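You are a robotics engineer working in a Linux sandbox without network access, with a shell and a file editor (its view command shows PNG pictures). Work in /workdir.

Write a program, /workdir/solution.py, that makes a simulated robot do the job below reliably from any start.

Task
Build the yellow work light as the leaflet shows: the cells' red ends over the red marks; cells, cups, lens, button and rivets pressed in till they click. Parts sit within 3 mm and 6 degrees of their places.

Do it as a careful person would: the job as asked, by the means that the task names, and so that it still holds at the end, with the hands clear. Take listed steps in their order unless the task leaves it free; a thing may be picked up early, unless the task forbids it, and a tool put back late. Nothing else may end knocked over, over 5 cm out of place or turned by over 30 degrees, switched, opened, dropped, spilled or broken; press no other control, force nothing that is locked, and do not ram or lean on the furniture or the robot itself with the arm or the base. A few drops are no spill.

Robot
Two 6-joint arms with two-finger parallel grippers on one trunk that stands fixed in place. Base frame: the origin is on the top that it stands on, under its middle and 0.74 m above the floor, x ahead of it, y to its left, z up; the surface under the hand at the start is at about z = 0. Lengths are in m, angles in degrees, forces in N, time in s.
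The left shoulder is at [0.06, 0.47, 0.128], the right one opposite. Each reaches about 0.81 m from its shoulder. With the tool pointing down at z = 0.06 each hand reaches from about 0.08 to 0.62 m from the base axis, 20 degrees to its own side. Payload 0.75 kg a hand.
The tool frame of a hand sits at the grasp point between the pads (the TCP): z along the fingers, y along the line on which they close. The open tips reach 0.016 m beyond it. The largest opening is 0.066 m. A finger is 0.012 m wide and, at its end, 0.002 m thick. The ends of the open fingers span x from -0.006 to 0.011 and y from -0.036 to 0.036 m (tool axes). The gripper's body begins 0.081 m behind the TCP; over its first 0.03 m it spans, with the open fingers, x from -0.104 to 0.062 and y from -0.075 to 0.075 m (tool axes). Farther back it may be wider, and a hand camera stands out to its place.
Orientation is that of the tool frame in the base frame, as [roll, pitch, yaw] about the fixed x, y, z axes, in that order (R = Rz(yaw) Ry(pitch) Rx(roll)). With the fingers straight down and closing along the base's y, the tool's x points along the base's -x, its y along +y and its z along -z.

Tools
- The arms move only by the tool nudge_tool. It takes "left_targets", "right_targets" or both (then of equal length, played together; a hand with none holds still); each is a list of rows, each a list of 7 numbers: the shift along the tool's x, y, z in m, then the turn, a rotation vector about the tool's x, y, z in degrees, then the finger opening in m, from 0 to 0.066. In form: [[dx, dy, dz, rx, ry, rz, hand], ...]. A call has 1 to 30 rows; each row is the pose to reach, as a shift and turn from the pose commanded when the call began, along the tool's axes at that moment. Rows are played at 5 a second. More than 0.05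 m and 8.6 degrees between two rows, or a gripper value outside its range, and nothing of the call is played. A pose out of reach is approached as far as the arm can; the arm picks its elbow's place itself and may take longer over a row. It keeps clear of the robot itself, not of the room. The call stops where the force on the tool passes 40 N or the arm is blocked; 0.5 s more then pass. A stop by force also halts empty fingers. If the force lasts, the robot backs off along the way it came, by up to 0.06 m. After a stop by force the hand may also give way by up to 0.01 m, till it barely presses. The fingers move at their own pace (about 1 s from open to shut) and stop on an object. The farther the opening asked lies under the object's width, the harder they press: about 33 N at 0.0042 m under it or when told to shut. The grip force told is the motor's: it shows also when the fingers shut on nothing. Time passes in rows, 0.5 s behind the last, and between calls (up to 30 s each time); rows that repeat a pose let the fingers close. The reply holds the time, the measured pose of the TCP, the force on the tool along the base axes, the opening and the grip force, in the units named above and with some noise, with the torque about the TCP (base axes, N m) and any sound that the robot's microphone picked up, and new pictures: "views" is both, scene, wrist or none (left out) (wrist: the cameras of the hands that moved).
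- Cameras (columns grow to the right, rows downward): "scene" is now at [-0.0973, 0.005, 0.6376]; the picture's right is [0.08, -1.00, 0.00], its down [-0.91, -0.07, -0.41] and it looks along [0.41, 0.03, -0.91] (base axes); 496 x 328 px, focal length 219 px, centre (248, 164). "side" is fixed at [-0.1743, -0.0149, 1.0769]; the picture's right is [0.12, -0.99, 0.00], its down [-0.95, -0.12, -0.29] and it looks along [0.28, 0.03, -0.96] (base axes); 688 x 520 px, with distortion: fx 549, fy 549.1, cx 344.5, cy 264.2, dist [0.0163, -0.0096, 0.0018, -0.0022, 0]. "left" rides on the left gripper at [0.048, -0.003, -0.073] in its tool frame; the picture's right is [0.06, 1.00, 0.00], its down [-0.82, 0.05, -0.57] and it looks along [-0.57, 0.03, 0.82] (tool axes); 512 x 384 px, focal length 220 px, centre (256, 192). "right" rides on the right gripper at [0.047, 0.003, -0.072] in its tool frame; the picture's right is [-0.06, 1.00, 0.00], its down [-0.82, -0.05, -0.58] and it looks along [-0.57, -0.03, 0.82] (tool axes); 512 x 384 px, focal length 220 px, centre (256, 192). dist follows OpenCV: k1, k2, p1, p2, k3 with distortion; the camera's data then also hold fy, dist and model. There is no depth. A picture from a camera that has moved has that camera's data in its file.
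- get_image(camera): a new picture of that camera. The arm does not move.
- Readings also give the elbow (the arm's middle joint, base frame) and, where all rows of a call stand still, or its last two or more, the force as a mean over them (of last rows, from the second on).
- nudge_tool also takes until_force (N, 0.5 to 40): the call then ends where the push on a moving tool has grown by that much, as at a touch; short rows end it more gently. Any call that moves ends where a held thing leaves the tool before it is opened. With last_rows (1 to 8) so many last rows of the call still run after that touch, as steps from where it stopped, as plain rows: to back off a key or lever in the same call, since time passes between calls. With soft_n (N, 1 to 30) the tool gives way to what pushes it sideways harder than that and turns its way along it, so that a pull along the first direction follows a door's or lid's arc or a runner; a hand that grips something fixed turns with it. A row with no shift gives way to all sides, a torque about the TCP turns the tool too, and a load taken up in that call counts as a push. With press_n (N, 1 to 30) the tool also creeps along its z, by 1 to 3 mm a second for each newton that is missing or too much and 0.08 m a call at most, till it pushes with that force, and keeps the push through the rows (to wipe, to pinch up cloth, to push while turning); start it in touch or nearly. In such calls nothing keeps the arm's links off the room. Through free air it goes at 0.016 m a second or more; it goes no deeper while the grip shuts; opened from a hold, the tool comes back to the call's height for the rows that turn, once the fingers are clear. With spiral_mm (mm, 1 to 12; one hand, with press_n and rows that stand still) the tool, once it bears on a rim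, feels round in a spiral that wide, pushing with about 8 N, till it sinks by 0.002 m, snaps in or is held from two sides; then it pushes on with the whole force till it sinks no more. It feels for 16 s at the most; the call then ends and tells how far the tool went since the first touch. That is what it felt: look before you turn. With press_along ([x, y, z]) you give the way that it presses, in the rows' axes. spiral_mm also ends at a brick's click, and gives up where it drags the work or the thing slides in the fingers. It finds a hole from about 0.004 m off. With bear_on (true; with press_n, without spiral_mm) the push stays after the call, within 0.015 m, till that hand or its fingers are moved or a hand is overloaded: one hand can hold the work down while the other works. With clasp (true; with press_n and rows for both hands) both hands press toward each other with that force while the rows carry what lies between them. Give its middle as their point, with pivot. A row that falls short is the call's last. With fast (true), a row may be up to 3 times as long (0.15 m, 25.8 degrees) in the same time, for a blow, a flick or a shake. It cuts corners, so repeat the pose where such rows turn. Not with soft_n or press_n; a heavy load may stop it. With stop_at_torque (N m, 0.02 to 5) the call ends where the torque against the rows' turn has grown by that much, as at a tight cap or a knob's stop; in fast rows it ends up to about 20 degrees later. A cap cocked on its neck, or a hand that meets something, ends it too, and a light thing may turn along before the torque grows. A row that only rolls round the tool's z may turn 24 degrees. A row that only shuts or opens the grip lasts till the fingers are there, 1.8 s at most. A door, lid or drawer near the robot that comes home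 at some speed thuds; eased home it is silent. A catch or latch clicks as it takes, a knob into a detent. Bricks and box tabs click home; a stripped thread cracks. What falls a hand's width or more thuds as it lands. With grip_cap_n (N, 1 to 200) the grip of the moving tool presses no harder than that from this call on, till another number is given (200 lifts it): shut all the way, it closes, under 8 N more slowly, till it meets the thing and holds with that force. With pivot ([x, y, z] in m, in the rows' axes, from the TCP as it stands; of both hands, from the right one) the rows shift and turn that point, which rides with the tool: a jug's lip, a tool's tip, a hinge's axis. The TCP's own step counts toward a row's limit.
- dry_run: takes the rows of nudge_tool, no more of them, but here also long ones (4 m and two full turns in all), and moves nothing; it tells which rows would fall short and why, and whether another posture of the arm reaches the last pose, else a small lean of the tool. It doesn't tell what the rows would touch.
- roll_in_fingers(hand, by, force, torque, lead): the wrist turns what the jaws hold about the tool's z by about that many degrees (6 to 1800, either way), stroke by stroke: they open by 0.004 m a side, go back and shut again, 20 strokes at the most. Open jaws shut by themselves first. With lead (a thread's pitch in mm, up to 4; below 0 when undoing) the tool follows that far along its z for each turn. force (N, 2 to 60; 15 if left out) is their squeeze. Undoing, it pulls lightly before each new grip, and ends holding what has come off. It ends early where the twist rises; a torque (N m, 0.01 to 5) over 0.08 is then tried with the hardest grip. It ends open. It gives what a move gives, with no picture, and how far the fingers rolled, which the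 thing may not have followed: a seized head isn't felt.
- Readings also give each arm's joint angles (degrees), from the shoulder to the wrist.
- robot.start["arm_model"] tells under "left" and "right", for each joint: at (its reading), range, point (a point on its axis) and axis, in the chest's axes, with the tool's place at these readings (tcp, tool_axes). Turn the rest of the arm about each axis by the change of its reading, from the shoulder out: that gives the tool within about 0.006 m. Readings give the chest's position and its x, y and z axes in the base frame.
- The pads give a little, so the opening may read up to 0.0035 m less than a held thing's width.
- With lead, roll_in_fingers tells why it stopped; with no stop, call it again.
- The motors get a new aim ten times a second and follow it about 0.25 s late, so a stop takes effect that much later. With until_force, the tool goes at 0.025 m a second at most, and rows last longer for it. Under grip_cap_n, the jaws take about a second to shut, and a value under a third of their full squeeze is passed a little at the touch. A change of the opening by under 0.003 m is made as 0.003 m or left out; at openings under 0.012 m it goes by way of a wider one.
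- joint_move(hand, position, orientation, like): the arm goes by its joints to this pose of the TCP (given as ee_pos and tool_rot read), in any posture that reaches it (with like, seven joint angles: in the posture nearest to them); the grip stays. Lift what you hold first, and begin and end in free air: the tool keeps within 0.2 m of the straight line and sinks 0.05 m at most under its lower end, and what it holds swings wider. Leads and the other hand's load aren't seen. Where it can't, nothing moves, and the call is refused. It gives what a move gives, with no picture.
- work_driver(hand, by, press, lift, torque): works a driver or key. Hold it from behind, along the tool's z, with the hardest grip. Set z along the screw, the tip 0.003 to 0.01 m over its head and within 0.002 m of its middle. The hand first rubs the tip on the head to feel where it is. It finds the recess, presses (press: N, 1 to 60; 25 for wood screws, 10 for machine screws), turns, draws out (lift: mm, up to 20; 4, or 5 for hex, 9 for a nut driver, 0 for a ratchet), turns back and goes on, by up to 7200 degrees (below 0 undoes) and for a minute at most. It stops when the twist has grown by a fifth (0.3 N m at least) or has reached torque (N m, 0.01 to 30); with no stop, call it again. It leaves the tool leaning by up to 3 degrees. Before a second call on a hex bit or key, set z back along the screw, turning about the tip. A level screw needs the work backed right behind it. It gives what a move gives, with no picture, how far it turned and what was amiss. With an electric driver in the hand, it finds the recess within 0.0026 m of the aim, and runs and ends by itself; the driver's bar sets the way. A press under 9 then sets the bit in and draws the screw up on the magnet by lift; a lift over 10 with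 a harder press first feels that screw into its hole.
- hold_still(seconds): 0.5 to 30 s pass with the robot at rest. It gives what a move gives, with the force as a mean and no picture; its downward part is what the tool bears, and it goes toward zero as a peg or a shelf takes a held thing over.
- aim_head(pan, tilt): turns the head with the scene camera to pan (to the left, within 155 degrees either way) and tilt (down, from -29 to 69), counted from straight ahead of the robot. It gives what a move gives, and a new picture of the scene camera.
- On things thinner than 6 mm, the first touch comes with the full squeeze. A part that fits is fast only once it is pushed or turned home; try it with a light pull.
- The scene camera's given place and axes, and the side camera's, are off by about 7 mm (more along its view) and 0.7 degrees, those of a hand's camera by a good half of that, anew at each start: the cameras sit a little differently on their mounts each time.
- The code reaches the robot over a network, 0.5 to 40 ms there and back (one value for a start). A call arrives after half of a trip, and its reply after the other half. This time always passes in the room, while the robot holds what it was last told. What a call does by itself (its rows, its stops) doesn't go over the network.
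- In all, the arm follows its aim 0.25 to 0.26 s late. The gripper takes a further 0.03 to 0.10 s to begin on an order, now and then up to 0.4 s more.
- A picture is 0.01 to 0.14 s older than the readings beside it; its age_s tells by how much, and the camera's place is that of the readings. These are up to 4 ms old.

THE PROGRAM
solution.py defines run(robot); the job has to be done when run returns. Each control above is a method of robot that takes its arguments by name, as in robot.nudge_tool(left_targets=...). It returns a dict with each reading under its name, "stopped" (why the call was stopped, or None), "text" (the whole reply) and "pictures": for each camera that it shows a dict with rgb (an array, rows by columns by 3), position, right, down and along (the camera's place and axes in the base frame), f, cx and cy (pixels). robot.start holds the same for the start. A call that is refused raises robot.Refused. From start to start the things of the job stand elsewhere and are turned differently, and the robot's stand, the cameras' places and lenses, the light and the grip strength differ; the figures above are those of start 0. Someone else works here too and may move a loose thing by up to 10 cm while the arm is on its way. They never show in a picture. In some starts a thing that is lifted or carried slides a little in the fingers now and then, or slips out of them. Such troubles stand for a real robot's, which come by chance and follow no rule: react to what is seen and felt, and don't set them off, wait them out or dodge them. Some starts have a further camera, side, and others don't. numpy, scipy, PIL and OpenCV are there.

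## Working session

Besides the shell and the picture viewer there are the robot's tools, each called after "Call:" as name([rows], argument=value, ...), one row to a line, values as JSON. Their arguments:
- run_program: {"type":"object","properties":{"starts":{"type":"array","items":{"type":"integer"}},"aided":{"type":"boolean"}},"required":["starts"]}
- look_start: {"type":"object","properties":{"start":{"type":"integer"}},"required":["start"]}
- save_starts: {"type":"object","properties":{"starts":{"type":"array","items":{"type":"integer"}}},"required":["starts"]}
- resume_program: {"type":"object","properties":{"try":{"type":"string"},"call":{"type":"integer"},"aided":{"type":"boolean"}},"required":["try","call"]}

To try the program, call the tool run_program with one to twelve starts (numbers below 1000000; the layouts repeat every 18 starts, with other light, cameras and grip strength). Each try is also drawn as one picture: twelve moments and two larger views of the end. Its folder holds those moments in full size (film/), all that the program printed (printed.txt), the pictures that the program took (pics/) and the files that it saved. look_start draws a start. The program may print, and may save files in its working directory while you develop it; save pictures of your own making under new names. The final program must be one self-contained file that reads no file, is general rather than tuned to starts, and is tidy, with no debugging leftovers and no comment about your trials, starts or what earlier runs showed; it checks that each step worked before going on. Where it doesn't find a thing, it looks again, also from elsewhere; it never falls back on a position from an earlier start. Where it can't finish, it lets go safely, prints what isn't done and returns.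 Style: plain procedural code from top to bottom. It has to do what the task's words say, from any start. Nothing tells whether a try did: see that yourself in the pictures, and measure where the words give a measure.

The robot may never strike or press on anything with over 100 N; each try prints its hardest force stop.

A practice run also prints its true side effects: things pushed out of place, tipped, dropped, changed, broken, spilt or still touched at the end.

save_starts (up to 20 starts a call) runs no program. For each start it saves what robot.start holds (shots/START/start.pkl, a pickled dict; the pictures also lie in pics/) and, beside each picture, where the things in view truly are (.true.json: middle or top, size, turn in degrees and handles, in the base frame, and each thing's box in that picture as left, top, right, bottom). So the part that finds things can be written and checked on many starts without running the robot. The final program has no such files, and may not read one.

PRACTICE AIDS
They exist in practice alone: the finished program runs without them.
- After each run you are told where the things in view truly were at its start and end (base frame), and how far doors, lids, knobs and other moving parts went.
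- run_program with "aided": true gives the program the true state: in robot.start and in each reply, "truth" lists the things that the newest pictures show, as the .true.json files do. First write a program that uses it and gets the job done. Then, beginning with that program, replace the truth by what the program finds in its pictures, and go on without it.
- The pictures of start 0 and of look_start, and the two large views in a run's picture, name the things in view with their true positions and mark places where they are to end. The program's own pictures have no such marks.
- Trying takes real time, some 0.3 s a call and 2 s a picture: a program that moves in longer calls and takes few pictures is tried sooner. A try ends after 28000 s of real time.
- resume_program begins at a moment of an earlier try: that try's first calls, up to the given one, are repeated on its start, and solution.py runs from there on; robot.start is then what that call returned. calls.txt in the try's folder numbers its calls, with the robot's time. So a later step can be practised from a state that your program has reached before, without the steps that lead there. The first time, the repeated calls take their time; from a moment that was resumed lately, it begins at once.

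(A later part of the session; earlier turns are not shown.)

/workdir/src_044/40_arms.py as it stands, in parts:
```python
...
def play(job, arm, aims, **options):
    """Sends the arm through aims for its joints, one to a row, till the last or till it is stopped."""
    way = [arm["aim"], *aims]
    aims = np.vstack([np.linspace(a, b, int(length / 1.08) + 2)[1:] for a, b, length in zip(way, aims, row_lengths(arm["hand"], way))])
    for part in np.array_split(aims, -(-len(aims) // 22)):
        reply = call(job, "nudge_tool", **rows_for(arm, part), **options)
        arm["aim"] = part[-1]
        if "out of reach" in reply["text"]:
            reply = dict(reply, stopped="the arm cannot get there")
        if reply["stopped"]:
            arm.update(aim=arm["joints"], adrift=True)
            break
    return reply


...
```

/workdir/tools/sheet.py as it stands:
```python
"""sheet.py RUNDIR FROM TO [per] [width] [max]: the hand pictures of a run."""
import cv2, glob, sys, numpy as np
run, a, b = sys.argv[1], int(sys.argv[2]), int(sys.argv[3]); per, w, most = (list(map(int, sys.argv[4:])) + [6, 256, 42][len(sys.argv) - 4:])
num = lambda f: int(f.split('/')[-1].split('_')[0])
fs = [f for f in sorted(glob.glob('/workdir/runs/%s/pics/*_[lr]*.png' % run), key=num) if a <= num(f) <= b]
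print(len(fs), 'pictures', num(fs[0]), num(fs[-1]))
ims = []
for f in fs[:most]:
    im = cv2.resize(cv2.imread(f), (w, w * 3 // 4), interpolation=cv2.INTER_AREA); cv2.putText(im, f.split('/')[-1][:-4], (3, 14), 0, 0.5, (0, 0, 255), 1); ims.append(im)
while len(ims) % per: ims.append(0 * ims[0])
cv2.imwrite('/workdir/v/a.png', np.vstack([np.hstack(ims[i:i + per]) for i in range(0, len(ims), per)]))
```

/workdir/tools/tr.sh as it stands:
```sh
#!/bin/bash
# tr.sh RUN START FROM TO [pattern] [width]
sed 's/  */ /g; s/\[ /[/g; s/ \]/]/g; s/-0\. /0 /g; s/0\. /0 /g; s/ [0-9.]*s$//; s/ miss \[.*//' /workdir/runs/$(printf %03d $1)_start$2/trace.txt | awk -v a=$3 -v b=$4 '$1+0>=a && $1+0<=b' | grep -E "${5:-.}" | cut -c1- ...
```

```bash
cd /workdir; tools/tr.sh 45 9243 0 140 . 210 | head -90; echo; tools/tr.sh 45 9225 60 130 'TROUBLE|sight|fit back|plan|STEP|site' 200 | head -40
```

```text
 2 2 reset left [-2 -52 -19 1 -18 0]
 5 7 reset right [-2 -11 7 6 -8 -2]
 8 12 stock leaf [448.9 -16.2 -1.5] back(183,-88) front(300,-465) stand(203,237) strip(116,-296) lens(388,84) cell(62,226) cell(357,329) button(279,-84) switch(20,128) cup(61,-185) cup(294,-159) cup(487,-342) c
 11 23 solve right 1 agree 1 waist -0.0 off [0 0 -0.1 2.3 -1.2 -0.] mount [-0.1 0.1 0 0.1 0 0.] back [185.5 -87.3 -80.7]
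 14 34 solve right 2 agree 2 waist -0.0 off [0 -0.7 0.8 2.1 -1.8 1.7] mount [0.2 0.4 0 0.2 -0.1 -0.1] back [185. -89.5 -82.4]
 16 38 solve right 3 agree 3 waist -0.0 off [0 -0.2 0.2 2. -1.6 2.8] mount [0.2 0.4 0.1 0.2 -0.1 -0.] back [186.5 -87.5 -83.5]
 18 43 solve right 4 agree 3 waist -0.0 off [0 -0.2 0.2 2. -1.6 2.8] mount [0.2 0.5 0.1 0.2 -0.1 -0.] back [186.5 -87.3 -83.5]
 20 48 solve right 5 agree 4 waist -0.0 off [0 -0.1 0.1 1.9 -1.6 3.] mount [0.2 0.4 -0.2 0.1 -0.1 -0.] back [187. -87.1 -83.7]
 22 52 solve right 6 agree 5 waist -0.0 off [0 0 0 1.9 -1.6 2.9] mount [0.1 0.5 -0.2 0.1 -0.1 -0.] back [187.2 -86.5 -83.6]
 24 58 solve right 7 agree 6 waist -0.0 off [0 0 0 1.9 -1.6 2.9] mount [0.2 0.5 -0.2 0.1 -0.1 -0.] back [187.3 -86.5 -83.6]
 26 63 site [187.3 -86.5 -83.6] []
 29 71 solve left 1 agree 1 waist -0.1 off [0.9 -0.1 0.3 -0.1 1.8 -3.9] mount [-0.1 0 0 0 0 -0.] back [188.1 -86.8 -83.7]
 31 77 solve left 2 agree 2 waist -0.4 off [1.3 0.4 -0.6 -0.4 2.4 -3.1] mount [0.1 -0.4 -0.1 -0.2 0 -0.1] back [190.2 -87.4 -84.1]
 33 83 solve left 3 agree 3 waist -0.3 off [1.1 0.4 -0.5 -0.3 2.4 -3.6] mount [0.2 -0.3 0 -0.1 -0.1 -0.1] back [189.3 -87.6 -83.8]
 35 85 reset left [0 -31 -27 -6 12 3]
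 37 89 solve left 4 agree 4 waist -0.3 off [1.1 0.4 -0.5 -0.3 2.4 -3.6] mount [0.2 -0.4 0.1 -0.2 -0.1 -0.1] back [189.1 -87.5 -83.8]
 39 94 solve left 5 agree 5 waist -0.2 off [1.1 0.3 -0.4 -0.4 2.4 -3.7] mount [0.2 -0.6 0.1 -0.2 -0.1 -0.1] back [188.6 -87.3 -83.7]
 41 99 solve left 6 agree 6 waist -0.2 off [1.1 0.3 -0.4 -0.4 2.3 -3.7] mount [0 -0.6 0.2 -0.2 0 -0.1] back [188.7 -87.4 -83.7]
 43 104 solve left 7 agree 7 waist -0.3 off [1.2 0.3 -0.4 -0.4 2.3 -3.6] mount [0.1 -0.6 0.2 -0.2 0 -0.1] back [189. -87.6 -83.7]
 43 104 STEP 0 cell
 45 110 fit cell r28 s0.92 n79 step [-0.6 10.4 2.7 -1.6 0 -0.] at [58.6 220.4 0.6 139.6]
 45 110 fit switch r28 s0.88 n73 step [-5.1 -5. 0 0 0 -22.1] at [21.1 124.1 0 -22.1]
 45 110 inspect cell True
 45 110 plan cell cost 4.5 left open 29 tool [56. 222.7 19.6 -180 0 -40.4] -> [182.9 -32.4 23. 180 0 96.3]
 48 118 fit cell r9 s0.91 n95 step [-0.1 0.2 0 -0.1 -0.2 0.] at [58.5 220.3 0.7 139.8]
 48 118 align 0 from [0 0.3 0.7 -0.2 -0.1 -0.1] to [0 0.3 0.7 -0.2 -0.1 -0.1] trim [7 18 -5 -7 0 11]
 53 125 sink -0.2,0.3,20.1/5 -0.2,0.5,13.5/4 -0.1,-0.0,7.8/5 0.0,-0.5,1.8/5 -0.1,-0.8,-0.1/5
 54 126 grip 16.9 32.5
 56 128 hold True step [0.5 0 -0.1 0 -0.1 0.] open 16.9
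 59 136 fit back r10 s0.86 n204 step [-0.1 -0.3 -0.1 -0.1 -0.1 -0.] at [188.7 -87.5 -0.1 -83.8]
 59 136 sight [-15. 0.] doubt 0.19 foreseen 0.18
 62 141 hold True step [0.1 0 -0.1 0 0 0.2] open 16.9
 62 141 track [0 -0.3 0.3 0 -0.1 -0.]
 65 148 align 3 from [1.1 2.2 -4.1 0.7 0.1 -0.3] to [0.7 -0.6 1.7 -0.2 0.2 -0.1] trim [0 -14 -12 1 4 6]
 69 154 sink 0.2,1.2,16.6/4 0.2,1.0,11.0/4 0.3,0.2,7.7/8 0.3,0.1,7.4/14
 70 154 hold True step [-1.6 0 3.2 0 -4.4 -0.1] open 16.9
 70 154 level False
 71 156 TEXT heard: snap
 73 158 fit back r10 s0.26 n60 step [9.3 -10.5 -0.8 0 -0.2 0.7] at [178.9 -97.9 -0.6 -83.1]
 73 158 fit back r28 s0.26 n61 step [9.3 -10.6 -0.8 0 -0.3 0.7] at [178.9 -97.9 -0.6 -83.1]
 73 158 fit back r10 s0.26 n60 step [9.3 -10.5 -0.8 0 -0.2 0.7] at [178.9 -97.9 -0.6 -83.1]
 73 158 fit back r28 s0.26 n61 step [9.3 -10.6 -0.8 0 -0.3 0.7] at [178.9 -97.9 -0.6 -83.1]
 75 162 fit back r10 s0.13 n30 step [4.9 3.5 -0.2 0.1 0 -0.2] at [192.4 -92.1 0 -84.]
 75 162 fit back r28 s0.44 n135 step [-21.1 -11.7 -0.8 0 0.7 0.2] at [174.4 -67.8 -0.6 -83.6]
 75 162 fit back r10 s0.13 n30 step [4.9 3.5 -0.2 0.1 0 -0.2] at [192.4 -92.1 0 -84.]
 75 162 fit back r28 s0.44 n135 step [-21.1 -11.7 -0.8 0 0.7 0.2] at [174.4 -67.8 -0.6 -83.6]
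 77 166 fit back r10 s0.15 n37 step [10.4 -8.8 -0.2 0.1 0.2 1.8] at [180.8 -98.9 0 -82.]
 77 166 fit back r28 s0.14 n39 step [8.5 25.2 -0.3 0 0.1 -0.5] at [214.4 -93.3 -0.2 -84.3]
 77 166 fit back r10 s0.15 n37 step [10.4 -8.8 -0.2 0.1 0.2 1.8] at [180.8 -98.9 0 -82.]
 77 166 fit back r28 s0.14 n39 step [8.5 25.2 -0.3 0 0.1 -0.5] at [214.4 -93.3 -0.2 -84.3]
 77 166 TROUBLE Trying again: the cell's seat is not in sight
 79 172 TEXT stopped in row 3 (left hand): the arm was blocked (hand on something outside); the commanded pose is now the measured one
 79 172 TROUBLE Trying again: stopped in row 3 (left hand): the arm was blocked (hand on something outside); the commanded pose is now the measured one
 82 176 TEXT heard: thud
 84 177 reset left [-2 -14 -8 1 -8 -1]
 88 188 fit back r28 s0.02 n10 step [12.3 23.6 -0.2 0.1 0.2 -4.5] at [213.2 -97.3 0 -88.3]
 88 188 fit cup r28 s0.84 n23 step [-1.4 1.6 0.1 0 0 0.] at [298.6 -156.9 0.1 0.]
 88 188 fit button r28 s0.97 n34 step [0.1 1.3 0 0 0 -0.] at [285.3 -81.9 0 -0.]
 90 192 fit back r50 s0.03 n10 step [8. 26.9 -0.2 0.1 0.2 -5.6] at [216. -92.6 0 -89.4]
 92 194 fit back r110 s0.06 n13 step [-27.1 113.3 0.2 0.1 0.2 11.4] at [298.1 -48.4 0.1 -72.4]
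 92 194 fit rivet r28 s0.89 n20 step [0 3.8 6.1 10.4 0 0.] at [247.1 19.2 0 10.4]
 96 207 fit back r28 s0.01 n5 step [11.5 16.3 -0.2 0.1 0.2 -8.5] at [205.8 -97.2 0 -92.3]
 98 210 fit back r50 s0.02 n6 step [11.2 39.2 -0.1 0.1 0.2 2.] at [228.5 -94.5 0 -81.7]
100 213 fit back r110 s0.05 n13 step [34.3 83.8 0 0 0.2 -58.1] at [275.4 -112.6 0.1 -141.9]
100 213 TROUBLE Trying again: the light is not in sight
102 218 fit back r28 s0.01 n6 step [12.7 23.6 -0.2 0.1 0.2 -4.4] at [213.2 -97.7 0 -88.2]
104 221 fit back r50 s0.02 n5 step [10.6 32. -0.2 0.1 0.2 -1.2] at [221.3 -94.7 0 -85.]
106 224 fit back r110 s0.05 n14 step [36.9 86.2 0 0 0.2 -56.1] at [278. -115. 0.2 -139.9]
110 235 fit back r28 s0.02 n8 step [12.5 18.3 -0.2 0.1 0.2 -8.] at [208. -98. 0 -91.8]
112 238 fit back r50 s0.01 n5 step [11.9 39.1 -0.2 0.1 0.2 3.1] at [228.6 -95.1 0 -80.7]
114 241 fit back r110 s0.05 n12 step [31.3 82.6 0 0 0.2 -58.5] at [273.8 -109.7 0.1 -142.3]
114 241 TROUBLE Trying again: the light is not in sight
116 246 fit back r28 s0.01 n6 step [10.2 16.5 -0.2 0.1 0.2 -9.] at [205.9 -95.9 0 -92.8]
118 249 fit back r50 s0.02 n6 step [11.8 36.8 -0.1 0.1 0.2 1.5] at [226.3 -95.3 0 -82.3]
120 252 fit back r110 s0.04 n11 step [32.2 82.8 0 0 0.2 -59.5] at [274.1 -110.6 0.1 -143.3]
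124 263 fit back r28 s0.02 n8 step [12.4 24.1 -0.2 0.1 0.2 -4.1] at [213.7 -97.3 0 -87.9]
126 266 fit back r50 s0.02 n7 step [12.1 38.5 -0.1 0.1 0.2 2.] at [228. -95.5 0 -81.8]
128 269 fit back r110 s0.05 n12 step [32.6 82.6 0 0 0.2 -59.] at [274. -111.1 0.1 -142.8]
128 269 TROUBLE Trying again: the light is not in sight
130 274 fit back r28 s0.01 n6 step [10.7 16.2 -0.2 0.1 0.2 -8.9] at [205.7 -96.5 0 -92.7]
132 277 fit back r50 s0.02 n5 step [11.9 38.8 -0.2 0.1 0.2 2.9] at [228.2 -95.3 0 -80.9]
134 280 fit back r110 s0.05 n12 step [35.6 86.5 0 0 0.2 -55.1] at [278.2 -113.6 0.1 -138.9]
138 291 fit back r28 s0.01 n6 step [11.1 18. -0.2 0.1 0.2 -7.8] at [207.4 -96.6 0 -91.6]
140 294 fit back r50 s0.01 n5 step [10.9 37.6 -0.1 0.1 0.2 1.2] at [226.9 -94.4 0 -82.5]

 68 151 fit back r10 s0.23 n53 step [7.7 -9.2 -0.2 0 0.1 -0.1] at [180.1 -96. -0.4 -83.8]
 68 151 fit back r28 s0.24 n57 step [7.9 11.4 0.4 0.1 0.1 -2.5] at [200.6 -94. 0.1 -86.2]
 68 151 fit back r10 s0.23 n53 step [7.7 -9.2 -0.2 0 0.1 -0.1] at [180.1 -96. -0.4 -83.8]
 68 151 fit back r28 s0.24 n57 step [7.9 11.4 0.4 0.1 0.1 -2.5] at [200.6 -94. 0.1 -86.2]
 70 154 fit back r10 s0.30 n68 step [9.9 3.6 1.4 0.1 -0.3 -0.9] at [193. -96.8 1.2 -84.6]
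 70 154 fit back r28 s0.27 n60 step [11.4 7.1 0.8 0.2 -0.2 -2.9] at [196.7 -98. 0.6 -86.6]
 70 154 fit back r10 s0.30 n68 step [9.9 3.6 1.4 0.1 -0.3 -0.9] at [193. -96.8 1.2 -84.6]
 70 154 fit back r28 s0.27 n60 step [11.4 7.1 0.8 0.2 -0.2 -2.9] at [196.7 -98. 0.6 -86.6]
 72 158 fit back r10 s0.14 n32 step [-0.3 -5.4 0.2 0 0.1 0.9] at [182.9 -87.7 0 -82.8]
 72 158 fit back r28 s0.14 n37 step [8.4 16.4 0.2 0 0.1 2.6] at [205.6 -94. 0 -81.1]
 72 158 fit back r10 s0.14 n32 step [-0.3 -5.4 0.2 0 0.1 0.9] at [182.9 -87.7 0 -82.8]
 72 158 fit back r28 s0.14 n37 step [8.4 16.4 0.2 0 0.1 2.6] at [205.6 -94. 0 -81.1]
 72 158 TROUBLE Trying again: the cell's seat is not in sight
 88 191 fit back r28 s0.02 n10 step [14.1 24.6 0.2 0 0.1 -4.6] at [214.3 -98.7 0 -88.3]
 90 194 fit back r50 s0.02 n7 step [13.2 39.6 0.2 0 0.1 2.8] at [229.2 -96.2 0 -80.9]
 92 197 fit back r110 s0.04 n12 step [35.7 86.5 0.3 0 0.1 -54.8] at [278.3 -113.4 0.1 -138.5]
 96 210 fit back r28 s0.56 n254 step [2.8 -13.6 0 -0.3 0 2.3] at [65.9 145.7 0 -15.7]
 97 211 fit back r10 s0.57 n257 step [4. -0.1 -0.7 0 -0.3 -0.] at [62. 146.9 -0.7 164.3]
 97 211 STEP 0 cell
 97 211 site [250 -36. 15.] [(-17, 'cup', False), (17, 'rivet', False), (17, 'button', True), (23, 'rivet', False), (31, 'lens', False)]
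 99 216 site [250 -36. 15.] [(-21, 'cup', True), (16, 'button', True), (17, 'rivet', False), (23, 'rivet', False), (31, 'lens', False)]
101 220 site [250 -36. 15.] [(-21, 'cup', True), (16, 'button', True), (18, 'rivet', True), (23, 'rivet', False), (28, 'lens', True)]
103 224 site [238. -36. 15.] [(-16, 'cup', True), (16, 'rivet', True), (18, 'button', True), (23, 'rivet', True), (39, 'lens', True)]
105 228 plan cup cost 2.1 right open 41 tool [338.9 -35. 23.8 -180 0 -120.] -> [371.8 -197. 23.5 -180 0 -120.]
128 267 site [238. -36. 15.] [(15, 'rivet', True), (18, 'button', True), (23, 'rivet', True)]
128 267 plan back cost 2.8 left open 66 tool [65.5 146. 19.3 -179.7 -0.3 164.3] -> [241.4 -35.1 20 -180 0 -165.]
```

View /workdir/runs/045_start9243/film.png

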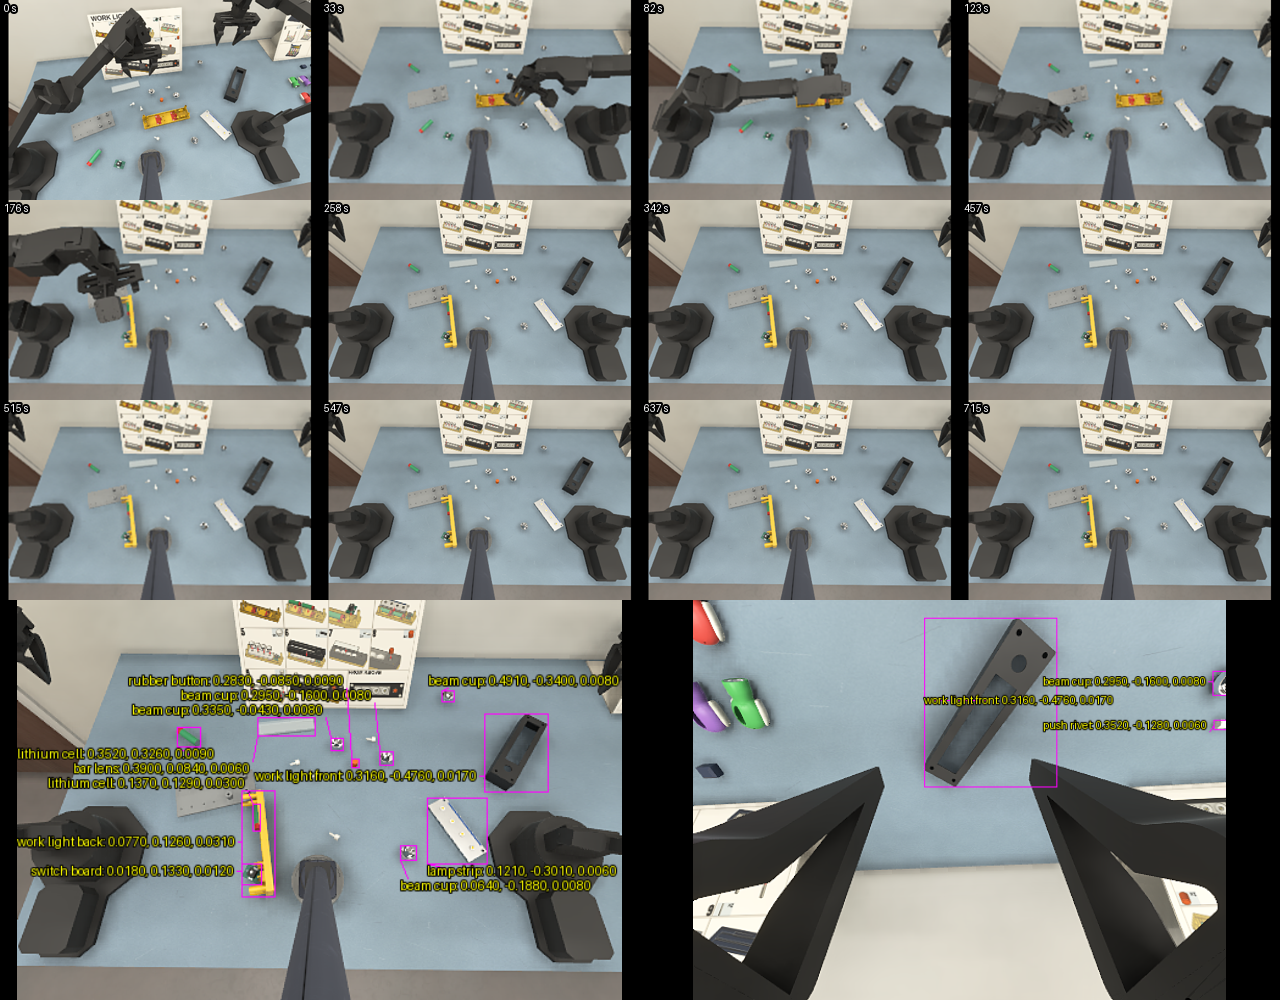

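```bash
cd /workdir; tools/tr.sh 45 9225 43 86 . 210 | grep -v "fit back r28" | head -40; echo; tools/tr.sh 45 9261 43 171 'plan|sink|align|hold|track|DONE|TEXT|press|level|sight|STEP' 190 | head -70
```

```text
 43 108 fit cell r28 s0.89 n74 step [-0.1 7.8 0.2 -1.8 0 -0.] at [58.2 220.5 0.1 139.8]
 43 108 fit switch r28 s0.84 n64 step [-3.3 -4.4 0 0 0 -21.6] at [21. 124.5 0 -21.6]
 43 108 inspect cell True
 43 108 plan cell cost 4.5 left open 29 tool [55.5 222.8 19.1 -180 0 -40.2] -> [182.8 -32.6 23. 180 0 96.3]
 46 117 fit cell r9 s0.91 n92 step [-0.3 -0.1 -0.2 -0.2 0 0.] at [58.4 220.4 0.4 140.]
 46 117 align 0 from [0 0.1 0.4 -0.2 -0.2 -0.2] to [0 0.1 0.4 -0.2 -0.2 -0.2] trim [5 12 0 -13 -2 9]
 50 122 sink -0.5,0.4,18.3/5 -0.4,0.2,12.7/5 -0.1,-0.4,6.4/5 -0.3,0.7,0.2/6
 51 123 grip 16.9 32.2
 53 125 hold True step [-0.1 -0.1 0.1 0 0.1 -0.] open 16.9
 56 132 fit back r10 s0.83 n174 step [-0.4 -0.5 -0.3 -0.1 -0.1 -0.1] at [188.4 -87.5 -0.3 -83.8]
 56 132 sight [-15. 0.] doubt 0.25 foreseen 0.23
 59 138 hold True step [0.1 0.1 -0.6 0 1.1 0.] open 16.9
 59 138 track [-0.1 0 0.1 0 0 0.1]
 60 141 align 1 from [0 2.2 -2.8 1.4 0.1 -0.2] to [0 -0.1 -0.9 0 -0.1 0.2] trim [5 -11 -37 -19 24 20]
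 64 146 sink -0.1,-0.3,14.9/5 0.1,0.3,12.3/7 0.4,0.3,8.9/10 0.4,0.3,8.4/16
 65 147 hold True step [-0.2 -0.1 1.8 0 -5.5 -0.4] open 17.0
 65 147 level False
 68 151 fit back r10 s0.23 n53 step [7.7 -9.2 -0.2 0 0.1 -0.1] at [180.1 -96. -0.4 -83.8]
 68 151 fit back r10 s0.23 n53 step [7.7 -9.2 -0.2 0 0.1 -0.1] at [180.1 -96. -0.4 -83.8]
 70 154 fit back r10 s0.30 n68 step [9.9 3.6 1.4 0.1 -0.3 -0.9] at [193. -96.8 1.2 -84.6]
 70 154 fit back r10 s0.30 n68 step [9.9 3.6 1.4 0.1 -0.3 -0.9] at [193. -96.8 1.2 -84.6]
 72 158 fit back r10 s0.14 n32 step [-0.3 -5.4 0.2 0 0.1 0.9] at [182.9 -87.7 0 -82.8]
 72 158 fit back r10 s0.14 n32 step [-0.3 -5.4 0.2 0 0.1 0.9] at [182.9 -87.7 0 -82.8]
 72 158 TROUBLE Trying again: the cell's seat is not in sight
 75 167 hold True step [5.7 -0.1 1.5 0 6.7 0.3] open 17.1
 76 169 align 0 from [0.2 0.5 -0.9 0 0.2 0.2] to [0.2 0.5 -0.9 0 0.2 0.2] trim [-13 -4 -12 17 15 -14]
 79 173 sink 0.2,-0.3,5.8/5 0.2,-0.5,1.3/8 0.4,-0.6,0.8/10
 84 179 fit cell r12 s0.88 n85 step [-0.1 0 -0.6 0.3 0.1 -0.] at [59.6 219.2 0.1 139.9]

 43 106 plan cell cost 4.5 left open 29 tool [55.4 222.8 19.1 -180 0 -40.3] -> [182.3 -32.6 23. 180 0 96.3]
 46 115 align 0 from [-0.1 -0.1 0 -0.4 -0.1 -0.3] to [-0.1 -0.1 0 -0.4 -0.1 -0.3] trim [7 15 -9 -10 18 1]
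 50 120 sink -0.7,0.7,18.6/5 -0.5,0.9,11.7/5 0.1,0.3,5.8/5 0.2,-0.2,0.1/6
 53 124 hold True step [0.1 -0.2 -0.1 0 0 -0.1] open 17.0
 56 132 sight [16. -1.] doubt 0.23 foreseen 0.22
 59 138 hold True step [0 0 0 0 0.1 0.3] open 17.0
 59 138 track [-0.1 0 -0.4 0 0.1 0.]
 61 142 align 2 from [0.6 1.4 -2.4 0.5 0 -0.4] to [0.5 -0.7 -0.1 0 -0.3 0.1] trim [3 -19 -25 -14 21 17]
 67 150 sink 0.0,0.4,15.4/4 -0.1,0.5,10.0/4 -0.1,0.4,8.5/11 -0.1,0.4,5.0/9 -0.2,0.3,4.1/11 -0.2,0.2,4.0/11
 68 151 hold True step [-0.1 0.2 0 0 0 -0.1] open 17.0
 68 151 level True
 69 152 TEXT heard: snap
 70 153 press -0.1,0.2,-1.8/11 0.0,0.2,-1.8/1
 74 158 track [0 0 0.3 0 0 0.]
 74 158 DONE cell by hand [-0.2 0.1 -0.1] back [0.186, -0.089, 0.022] -84.0 | cell[-58.3 0.1 13.] y0 t67
 74 158 STEP 1 cell
 76 162 plan cell cost 4.6 left open 29 tool [349.5 331.9 20.6 180 10 -125.9] -> [189.5 -103.2 24.5 -179.9 10.1 96.2]
 81 173 STEP 1 cell
 87 184 plan cell cost 6.2 left open 29 tool [297.7 268.7 20.7 180 9.9 -125.9] -> [189.5 -103.2 24.5 -179.9 10.1 96.2]
 90 192 align 0 from [0.4 0.8 -0.3 -0.2 0.1 0.] to [0.4 0.8 -0.3 -0.2 0.1 0.] trim [-9 8 -8 14 13 -20]
 94 197 sink 0.4,1.1,18.3/5 0.6,1.2,11.8/5 1.1,0.7,5.4/5 0.7,0.9,-0.2/5
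 97 200 hold True step [0 -0.2 0.2 0 0.1 -0.2] open 17.0
100 208 sight [12. -1.] doubt 0.47 foreseen 0.40
103 213 hold True step [0.2 0 -0.2 0 0 0.] open 17.0
103 213 track [0.1 0 -0.4 0 0 -0.1]
104 216 align 1 from [-0.4 2.3 -5.2 0.5 0.3 0.1] to [-0.2 0 -0.9 0.1 -0.2 -0.] trim [13 -30 -17 -33 4 29]
109 222 sink 0.2,0.8,13.5/3 0.2,-0.0,9.6/7 0.1,-0.1,6.0/9 0.2,-0.1,4.6/9 0.2,-0.1,4.5/9
110 223 hold True step [0.3 0 -0.3 0 -0.1 0.] open 17.0
110 223 level True
111 224 TEXT heard: snap
112 225 press -0.1,0.1,-1.9/9 -0.1,0.1,-1.9/0
116 230 track [1.1 0.2 0.3 0 0 0.]
116 230 DONE cell by hand [-1.4 -0.1 0.5] back [0.186, -0.09, 0.022] -84.0 | cell[14. -0.5 13.] y0 t29; cell[-59.3 0.2 13.] y0 t67
116 230 STEP 2 switch
118 235 plan switch cost 5.2 right open 27 tool [21.2 123.9 26.8 180 20 -21.9] -> [196.5 -161.7 48.7 -180 20 96.3]
126 256 align 1 from [0.7 -1.4 -3. -0.4 -0.1 -0.2] to [0.5 -0.5 -2.1 -0.1 0 -0.1] trim [-2 -6 -59 20 42 0]
130 261 sink 0.4,-0.1,14.6/4 0.6,0.5,9.2/5 0.8,1.0,4.3/5 0.4,0.1,-0.8/4
133 265 hold True step [-0.2 -0.1 0 0 0 0.] open 14.8
136 275 sight [5. -0.] doubt 0.55 foreseen 0.56
139 280 hold True step [0 0 0.1 0 0 0.1] open 14.8
139 280 track [0 -0.1 0 0 0 -0.]
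139 280 align 0 from [-0.1 0 -0.8 0.2 -0.1 0.1] to [-0.1 0 -0.8 0.2 -0.1 0.1] trim [-1 8 -19 -3 29 1]
142 284 sink 0.1,-0.1,4.1/6 0.7,0.0,1.3/9 0.7,0.0,1.2/15
146 289 track [-0.1 -0.1 0.1 -0.1 0.1 0.]
146 289 DONE switch by hand [0.5 0.4 -1.3] back [0.186, -0.09, 0.022] -84.0 | board[73.4 0.3 34.] y0 t0; cell[14. -0.5 13.] y0 t29; cell[-59.3 0.2 13.] y0 t67
146 289 STEP 3 strip
148 292 plan strip cost 0.8 right open 59 tool [128. -297.7 17.2 180 0.1 -151.1] -> [186. -67.7 36.8 180 0.1 -83.8]
151 300 align 0 from [0.2 0.6 -0.6 -0.1 0 -0.1] to [0.2 0.6 -0.6 -0.1 0 -0.1] trim [-3 -17 10 3 8 -14]
155 305 sink -0.6,-0.0,14.4/5 -0.3,0.4,8.8/5 -0.2,0.5,3.3/6 -0.7,-0.6,0.4/6
158 309 hold True step [0.2 -0.2 -0.1 0 0 0.5] open 47.3
160 314 sight [50 60.] doubt 0.55 foreseen 0.48
163 320 hold True step [0 0 0 0.1 0 0.] open 47.3
163 320 track [-0.1 -0.2 0.1 0 0 0.]
163 320 align 0 from [0 -0.3 -0.4 0 -0.1 -0.2] to [0 -0.3 -0.4 0 -0.1 -0.2] trim [-2 2 -4 1 2 -10]
166 324 sink 0.2,-0.6,5.1/4 0.0,-0.3,1.7/8 0.0,-0.2,1.7/13
170 328 track [0.1 0 0.1 0 0 -0.]
170 328 DONE strip by hand [-0.3 0.2 -0.5] back [0.186, -0.09, 0.022] -84.0 | board[73.4 0.3 34.] y0 t0; strip[-17. 0.8 25.] y0 t0; cell[14.1 0.5 13.] y0 t29; cell[-59.3 0.2 13.] y0 t67
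170 328 STEP 4 cup
```

```bash
cd /workdir; grep -l "level False" runs/*/trace.txt | wc -l; grep -l "level " runs/*/trace.txt | wc -l; for f in $(grep -l "level False" runs/*/trace.txt); do echo $f; grep -B2 -A2 "level False" $f | cut -c1-150 | sed 's/  */ /g'; done | tail -80
```

```text
4
62
runs/022_start81/trace.txt
 97 204 sink 0.5,-0.1,15.8/6 0.6,0.4,11.9/9 0.8,-0.2,9.3/9 0.6,-0.4,8.8/12 miss [ 0.6 -0.4 8.8 -0.3 0.2 0.4]
 98 205 hold True step [ 0.6 -0.1 -2.2 -0. -5.5 -0.1] open 17.0
 98 205 level False
101 209 fit back r10 s0.87 n139 step [ 1.3 0.2 0.2 0. 0.1 -0. ] at [188.3 -89.7 -0. -83.6] 0.0s
101 209 sight [14. 1.] doubt 0.39 foreseen 0.37
runs/031_start153/trace.txt
 99 202 sink 0.2,-0.2,14.8/7 0.3,-0.4,11.7/8 0.4,-0.8,10.0/9 0.4,-0.9,9.8/11 miss [ 0.4 -0.9 9.8 -0.4 0.1 0.1]
100 203 hold True step [ 0.7 -0.1 -0.9 0. -6.7 0.1] open 17.0
100 203 level False
103 207 fit back r10 s0.89 n142 step [ 2. 0.3 0.2 0.1 -0. -0. ] at [189.1 -90.2 0.1 -83.6] 0.0s
103 207 sight [14. 1.] doubt 0.39 foreseen 0.37
runs/045_start9225/trace.txt
 64 146 sink -0.1,-0.3,14.9/5 0.1,0.3,12.3/7 0.4,0.3,8.9/10 0.4,0.3,8.4/16 miss [ 0.4 0.3 8.4 -0.1 -0.1 0.2]
 65 147 hold True step [-0.2 -0.1 1.8 0. -5.5 -0.4] open 17.0
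 65 147 level False
 68 151 fit back r10 s0.23 n53 step [ 7.7 -9.2 -0.2 0. 0.1 -0.1] at [180.1 -96. -0.4 -83.8] 0.1s
 68 151 fit back r28 s0.24 n57 step [ 7.9 11.4 0.4 0.1 0.1 -2.5] at [200.6 -94. 0.1 -86.2] 0.2s
runs/045_start9243/trace.txt
 69 154 sink 0.2,1.2,16.6/4 0.2,1.0,11.0/4 0.3,0.2,7.7/8 0.3,0.1,7.4/14 miss [ 0.3 0.1 7.4 -0.3 0.1 -0.1]
 70 154 hold True step [-1.6 0. 3.2 0. -4.4 -0.1] open 16.9
 70 154 level False
 71 156 TEXT heard: snap
 73 158 fit back r10 s0.26 n60 step [ 9.3 -10.5 -0.8 -0. -0.2 0.7] at [178.9 -97.9 -0.6 -83.1] 0.2s
```

```bash
cd /workdir; python3 tools/sheet.py 045_start9225 56 92 4 384 12; tools/tr.sh 45 9225 84 100 . 200 | head -20; cat src/30_vision.py | sed -n 1,227p
```

```text
8 pictures 58 91
 84 179 fit cell r12 s0.88 n85 step [-0.1 0 -0.6 0.3 0.1 -0.] at [59.6 219.2 0.1 139.9]
 88 191 fit back r28 s0.02 n10 step [14.1 24.6 0.2 0 0.1 -4.6] at [214.3 -98.7 0 -88.3]
 88 191 fit cup r28 s0.85 n24 step [-5.8 0.1 0.1 0 -0.1 0.] at [298. -156.6 0.1 0.]
 88 191 fit button r28 s0.96 n35 step [-2.4 -0.6 -0.1 0 0 -0.] at [284.8 -82. -0.1 0.]
 90 194 fit back r50 s0.02 n7 step [13.2 39.6 0.2 0 0.1 2.8] at [229.2 -96.2 0 -80.9]
 92 197 fit back r110 s0.04 n12 step [35.7 86.5 0.3 0 0.1 -54.8] at [278.3 -113.4 0.1 -138.5]
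 96 210 fit back r28 s0.56 n254 step [2.8 -13.6 0 -0.3 0 2.3] at [65.9 145.7 0 -15.7]
 97 211 fit back r10 s0.57 n257 step [4. -0.1 -0.7 0 -0.3 -0.] at [62. 146.9 -0.7 164.3]
 97 211 STEP 0 cell
 97 211 site [250 -36. 15.] [(-17, 'cup', False), (17, 'rivet', False), (17, 'button', True), (23, 'rivet', False), (31, 'lens', False)]
 99 216 fit cup r28 s0.84 n39 step [-6.4 1.3 0.2 0 0 0.] at [337.3 -37.9 0.2 0.]
 99 216 fit button r28 s0.92 n44 step [0.9 1.6 -0.2 0 0 0.] at [285.7 -80.4 -0.3 -0.]
 99 216 fit rivet r28 s0.81 n28 step [-0.1 21. 20.8 89.9 0 -0.] at [355. -129.4 -0.1 89.9]
 99 216 inspect cup True
 99 216 site [250 -36. 15.] [(-21, 'cup', True), (16, 'button', True), (17, 'rivet', False), (23, 'rivet', False), (31, 'lens', False)]
# ---------------------------------------------------------------------------------------------
# Fitting shapes to pictures
# ---------------------------------------------------------------------------------------------

def colour_features(rgb):
    """Brightness and two colour ratios of every pixel, counted from the blue mat's."""
    r, g, b = np.log(rgb + 8).transpose(2, 0, 1)
    features = np.dstack([(r + g + b) / 3, r - b, g - (r + b) / 2])
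    some = features[::4, ::4].reshape(-1, 3)
    light = some[(some[:, 0] > np.percentile(some[:, 0], 90) - 0.9) & (abs(some[:, 2]) < 0.15)]
    some = light if len(light) > 50 else some
    mat = np.percentile(some, 8, axis=0)
    for _ in range(3):
        mat = np.median(some[np.argsort(abs(some[:, 1] - mat[1]))[:max(20, (abs(some[:, 1] - mat[1]) < 0.07).sum())]], axis=0)
    return features - mat


def make_view(picture, pose):
    rgb = cv2.GaussianBlur(np.asarray(picture["rgb"], np.float32), (0, 0), 0.7)
    return {
        "rgb": rgb,
        "features": colour_features(rgb),
        "pose": pose,
        "f": float(picture["f"]),
        "centre": np.float32([picture["cx"], picture["cy"]]) - 0.5,
        "open": np.ones(rgb.shape[:2], np.float32),
        "maps": {},
    }


def project(view, points):
    """Pixels of points given in the camera's axes."""
    return view["centre"] + view["f"] * points[..., :2] / np.maximum(points[..., 2:], 1.0)


def rays(view, pixels):
    pixels = np.asarray(pixels, float)
    return np.concatenate([(pixels - view["centre"]) / view["f"], np.ones(pixels.shape[:-1] + (1,))], axis=-1)


def sample(image, pixels):
    spots = np.ascontiguousarray(pixels, np.float32).reshape(len(pixels), -1, 2)
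    return cv2.remap(image, spots, None, cv2.INTER_LINEAR).reshape(pixels.shape[:-1] + image.shape[2:])


def likeness(view, surface):
    if surface not in view["maps"]:
        middle, spread = np.float32(COLOURS[SURFACES[surface]])
        off = (view["features"] - middle) / spread
        view["maps"][surface] = (1 + np.einsum("ijk,ijk->ij", off, off) / 6) ** -4.5
    return view["maps"][surface]


def glitter(view):
    """Chrome has no colour of its own; it shows as a patch full of small edges."""
    slope = np.hypot(*np.gradient(view["features"][..., 0]))
    grain = np.percentile(slope, 35)
    busy = ramp(slope, 3 * grain + 0.01, 5 * grain + 0.035)
    return cv2.morphologyEx(np.float32(busy), cv2.MORPH_CLOSE, cv2.getStructuringElement(cv2.MORPH_ELLIPSE, (9, 9)))


def share(view, inner, outer):
    """For each pixel, how surely it shows the surface `inner` rather than `outer` or a stranger."""
    if (inner, outer) not in view["maps"]:
        own = likeness(view, inner)
        own = own / (own + likeness(view, outer) + 0.004)
        view["maps"][inner, outer] = (own + glitter(view)) / 2 if SURFACES[inner] == "chrome" else own
    return view["maps"][inner, outer]


def cast(solid, origin, directions):
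    """Where rays first meet a shape: their lengths and the surfaces that they meet."""
    d = np.where(abs(directions) < 1e-9, 1e-9, directions)
    boxes, slow = solid["boxes"], np.float32(1 / d)
    enter, leave = np.float32(0), np.float32(np.inf)
    for axis in range(3):
        a = np.float32(boxes[:, axis] - origin[axis]) * slow[:, axis, None]
        b = np.float32(boxes[:, axis + 3] - origin[axis]) * slow[:, axis, None]
        enter, leave = np.maximum(enter, np.minimum(a, b)), np.minimum(leave, np.maximum(a, b))
    x, y, z0, z1, r0, r1 = solid["cones"].T
    dx, dy, dz = d[:, :1], d[:, 1:2], d[:, 2:]
    x, y, slope = origin[0] - x, origin[1] - y, (r1 - r0) / (z1 - z0)
    r = r0 + slope * (origin[2] - z0)
    a, b, c = dx * dx + dy * dy - (slope * dz) ** 2, x * dx + y * dy - r * slope * dz, x * x + y * y - r * r
    low, high = (z0 - origin[2]) / dz, (z1 - origin[2]) / dz
    first, last = np.minimum(low, high), np.maximum(low, high)
    with np.errstate(invalid="ignore", divide="ignore"):
        flank = (-b - np.sqrt(b * b - a * c)) / a
        flank = np.where((flank >= first) & (flank <= last), flank, np.inf)
    cones = np.where((a * first + 2 * b) * first + c <= 0, first, flank)
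    lengths = np.c_[np.where(enter <= leave, enter, np.inf), np.where(cones > 0, cones, np.inf)]
    nearest = lengths.argmin(axis=1)
    return lengths[np.arange(len(d)), nearest], solid["surfaces"][nearest]


def render(view, bodies, pixels):
    """The depth, the surface and the body's number that the camera would see at these pixels."""
    directions = rays(view, pixels)
    depth, surface, owner = np.full(len(pixels), np.inf), np.zeros(len(pixels), int), np.full(len(pixels), -1)
    for number, (solid, pose) in enumerate(bodies):
        eye = inv(pose) @ view["pose"]
        lengths, surfaces = cast(solid, eye[:3, 3], directions @ eye[:3, :3].T)
        nearer = lengths < depth
        depth[nearer], surface[nearer], owner[nearer] = lengths[nearer], surfaces[nearer], number
    return depth, surface, owner


def image_normals(view, seen, edges):
    pixels = project(view, apply(seen, edges[:, :3]))
    ahead = project(view, apply(seen, edges[:, :3] + 0.1 * edges[:, 3:])) - pixels
    return pixels, unit(ahead)[:, ::-1] * (1, -1), np.linalg.norm(ahead, axis=1) * 10


def outline(view, solid, pose, others=()):
    """The shape's visible edges between two surfaces; each one's normal leads from `inner` to `outer`."""
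    if "inner" in solid:
        return solid
    seen = inv(view["pose"]) @ pose
    eye = inv(seen)[:3, 3]
    edges = [solid["edges"]]
    for x, y, z0, z1, r0, r1 in solid["flanks"]:
        radius, distance = r0 + (r1 - r0) * (eye[2] - z0) / (z1 - z0), np.hypot(eye[0] - x, eye[1] - y)
        for side in (-1, 1) if distance > abs(radius) + 0.5 else ():
            a = np.arctan2(eye[1] - y, eye[0] - x) + side * np.arccos(radius / distance)
            ends = [(x + r * np.cos(a), y + r * np.sin(a), z) for r, z in ((r0, z0), (r1, z1))]
            edges.append(along_line(*ends, solid["spacing"]))
    edges = np.vstack(edges)
    pixels, normals, stretch = image_normals(view, seen, edges)
    depth = apply(seen, edges[:, :3])[:, 2]
    keep = (depth > 20) & (sample(view["open"], pixels) > 0.99)
    edges, pixels, normals, stretch, depth = (a[keep] for a in (edges, pixels, normals, stretch, depth)) if keep.any() else (
        a[:1] for a in (edges, pixels, normals, stretch, depth))
    bodies = [(solid, pose), *others]
    (near_a, face_a, own_a), (near_b, face_b, own_b) = (render(view, bodies, pixels + s * normals) for s in (-0.25, 0.25))
    flip = (own_a != 0) | ((own_b == 0) & (face_a == 0))
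    edges[flip, 3:] *= -1
    normals[flip] *= -1
    inner, outer = np.where(flip, face_b, face_a), np.where(flip, face_a, face_b)
    keep = keep.any() & (inner != outer) & (np.maximum(near_a, near_b) > depth - 1.5) & ((own_a == 0) | (own_b == 0))
    edges, pixels, normals, stretch, inner, outer = (a[keep] for a in (edges, pixels, normals, stretch, inner, outer))
    wide = (render(view, bodies, pixels - 2 * normals)[1] == inner) & (render(view, bodies, pixels + 2 * normals)[1] == outer)
    weight = np.minimum(stretch * solid["spacing"] / 3, 1)
    return {"edges": edges[wide], "inner": inner[wide], "outer": outer[wide], "weight": weight[wide]}


def shares(view, lines, pixels):
    values = np.zeros(pixels.shape[:-1], np.float32)
    for inner, outer in set(zip(lines["inner"], lines["outer"])):
        chosen = (lines["inner"] == inner) & (lines["outer"] == outer)
        values[chosen] = sample(share(view, inner, outer), pixels[chosen])
    return values


def find_edges(view, lines, pixels, normals, reach):
    """Looks along each normal for an edge of the right colours: its offset and how sure it is."""
    offsets = np.arange(-2 * round(reach) - 5, 2 * round(reach) + 6) / 2
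    spots = pixels[:, None] + offsets[None, :, None] * normals[:, None]
    sideways = normals[:, None, ::-1] * (1, -1)
    profile = sum(sample(view["rgb"], spots + s * sideways) for s in (-1, 0, 1)) / 3
    slope = np.linalg.norm(profile[:, 2:] - profile[:, :-2], axis=2)[:, 3:-3]
    inside, clear = shares(view, lines, spots), sample(view["open"], spots)
    contrast = np.maximum(inside[:, :-10] - inside[:, 10:], 0) * clear[:, :-10] * clear[:, 10:]
    before, here, after = slope[:, :-2], slope[:, 1:-1], slope[:, 2:]
    sure = np.sqrt(contrast) * (here >= before) * (here > after) * here / (here + 6)
    best = (sure * (0.2 + here / (here.max(axis=1, keepdims=True) + 1e-6)) * np.exp(-(offsets[5:-5] / reach) ** 2)).argmax(axis=1)
    before, here, after, sure = (a[np.arange(len(best)), best] for a in (before, here, after, sure))
    fraction = np.clip((after - before) / (2 * (2 * here - before - after) + 1e-6), -0.5, 0.5)
    return offsets[5:-5][best] + fraction / 2, sure


def edge_slopes(view, seen, points, normals):
    """How far each edge moves along its normal for a small step of the body."""
    at = apply(seen, points)
    pull = np.c_[normals, -(normals * at[:, :2]).sum(axis=1) / at[:, 2]] * view["f"] / at[:, 2:] @ seen[:3, :3]
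    return np.c_[pull, np.cross(points, pull) * RAD]


def belief(pose, spread, axes=None):
    """A pose with its certainty, from the spreads of its six freedoms along `axes` (the base's if none)."""
    into = np.kron(np.eye(2), (pose if axes is None else inv(axes) @ pose)[:3, :3]) / np.array(spread, float)[:, None]
    return pose, into.T @ into


def refine(view, solid, pose, prior, others=(), reaches=(6, 4, 2.5, 2)):
    """Draws a shape's edges onto the picture's, held by a prior belief."""
    result = {"pose": pose, "score": 0.0, "count": 0.0, "certainty": np.zeros((6, 6))}
    for number, reach in enumerate(reaches):
        if number in (0, len(reaches) // 2):
            lines = outline(view, solid, pose, others)
        if len(lines["edges"]) < 6:
            return dict(result, score=0.0)
        points, seen = lines["edges"][:, :3], inv(view["pose"]) @ pose
        pixels, normals, _ = image_normals(view, seen, lines["edges"])
        offsets, sure = find_edges(view, lines, pixels, normals, reach)
        found = pixels + offsets[:, None] * normals
        for scale in (reach / 2, reach / 3, reach / 4):
            seen = inv(view["pose"]) @ pose
            miss = ((found - project(view, apply(seen, points))) * normals).sum(axis=1)
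            weight = lines["weight"] * sure / (1 + (miss / scale) ** 2) ** 2
            slopes = edge_slopes(view, seen, points, normals)
            certainty = slopes.T @ (slopes * weight[:, None])
            pose = stepped(pose, np.linalg.solve(certainty + prior[1], slopes.T @ (weight * miss)
                                                 + prior[1] @ step_between(pose, prior[0])))
        count = (lines["weight"] * np.minimum(2 * sure, 1) * np.exp(-(miss / 1.2) ** 2)).sum()
        result = {"pose": pose, "score": count / lines["weight"].sum(), "count": count, "certainty": certainty}
    return result


def merit(fit):
    return fit["score"] * np.sqrt(fit["count"])


def slide(view, solid, pose, radius, others=(), axes=((1, 0, 0), (0, 1, 0))):
    """Slides a shape by up to `radius` along two axes: the best match with the picture, and its pose."""
    lines = outline(view, solid, pose, others)
    if len(lines["edges"]) < 6:
        return 0.0, pose
    lines = {key: value[::len(value) // 200 + 1] for key, value in lines.items()}
    seen = inv(view["pose"]) @ pose
    points, normals = apply(seen, lines["edges"][:, :3]), np.float32(image_normals(view, seen, lines["edges"])[1])
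    steps = np.linspace(-radius, radius, 2 * int(radius * view["f"] / np.linalg.norm(points, axis=1).mean() / 2) + 3)
    moves = np.stack(np.meshgrid(steps, steps), axis=-1).reshape(-1, 2) @ np.array(axes)
    pixels = project(view, np.float32(points)[:, None] + np.float32(moves @ view["pose"][:3, :3]))
    inside, outside = (pixels + s * normals[:, None] for s in (-2, 2))
    match = (shares(view, lines, inside) - shares(view, lines, outside)) * sample(view["open"], outside)
    score = lines["weight"] @ match / (lines["weight"].sum() + 5) * (1 - 0.1 * (moves ** 2).sum(axis=1) / radius ** 2)
    return score.max(), shift(*moves[score.argmax()]) @ pose
```

View /workdir/v/a.png

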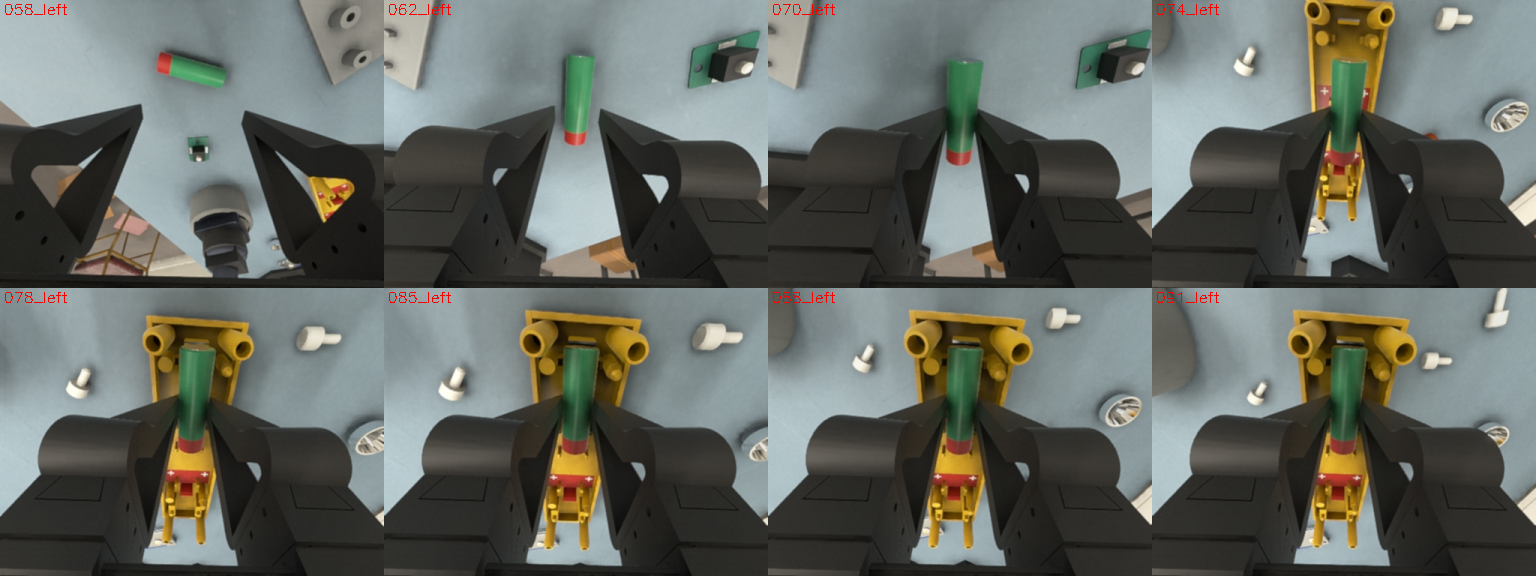

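```bash
cd /workdir; python3 tools/sheet.py 044_start9207 195 242 4 400 12; sed -n 160,204p runs/044_start9207/calls.txt | tr '\n' ';' | sed 's/nudge_tool/n/g'
```

```text
11 pictures 200 241
160 316.4 s n;161 317.5 s n;162 318.5 s n;163 319.6 s n;164 320.9 s n;165 322.5 s n;166 323.2 s n;167 326.7 s n;168 327.4 s n;169 331.9 s n;170 335.4 s n;171 338.7 s n;172 339.4 s n;173 342.6 s n;174 345.0 s n;175 345.7 s n;176 348.1 s n;177 349.4 s n;178 350.8 s n;179 352.1 s n;180 353.4 s n;181 354.6 s n;182 355.7 s n;183 356.5 s n;184 361.2 s n;185 365.5 s n;186 366.3 s n;187 368.5 s n;188 370.8 s n;189 371.6 s n;190 374.0 s n;191 375.3 s n;192 376.7 s n;193 378.0 s n;194 379.9 s n;195 381.2 s n;196 382.7 s n;197 383.5 s n;198 387.6 s n;199 388.3 s n;200 391.0 s n;201 391.8 s n;202 394.6 s n;203 395.3 s n;204 399.6 s n;
```

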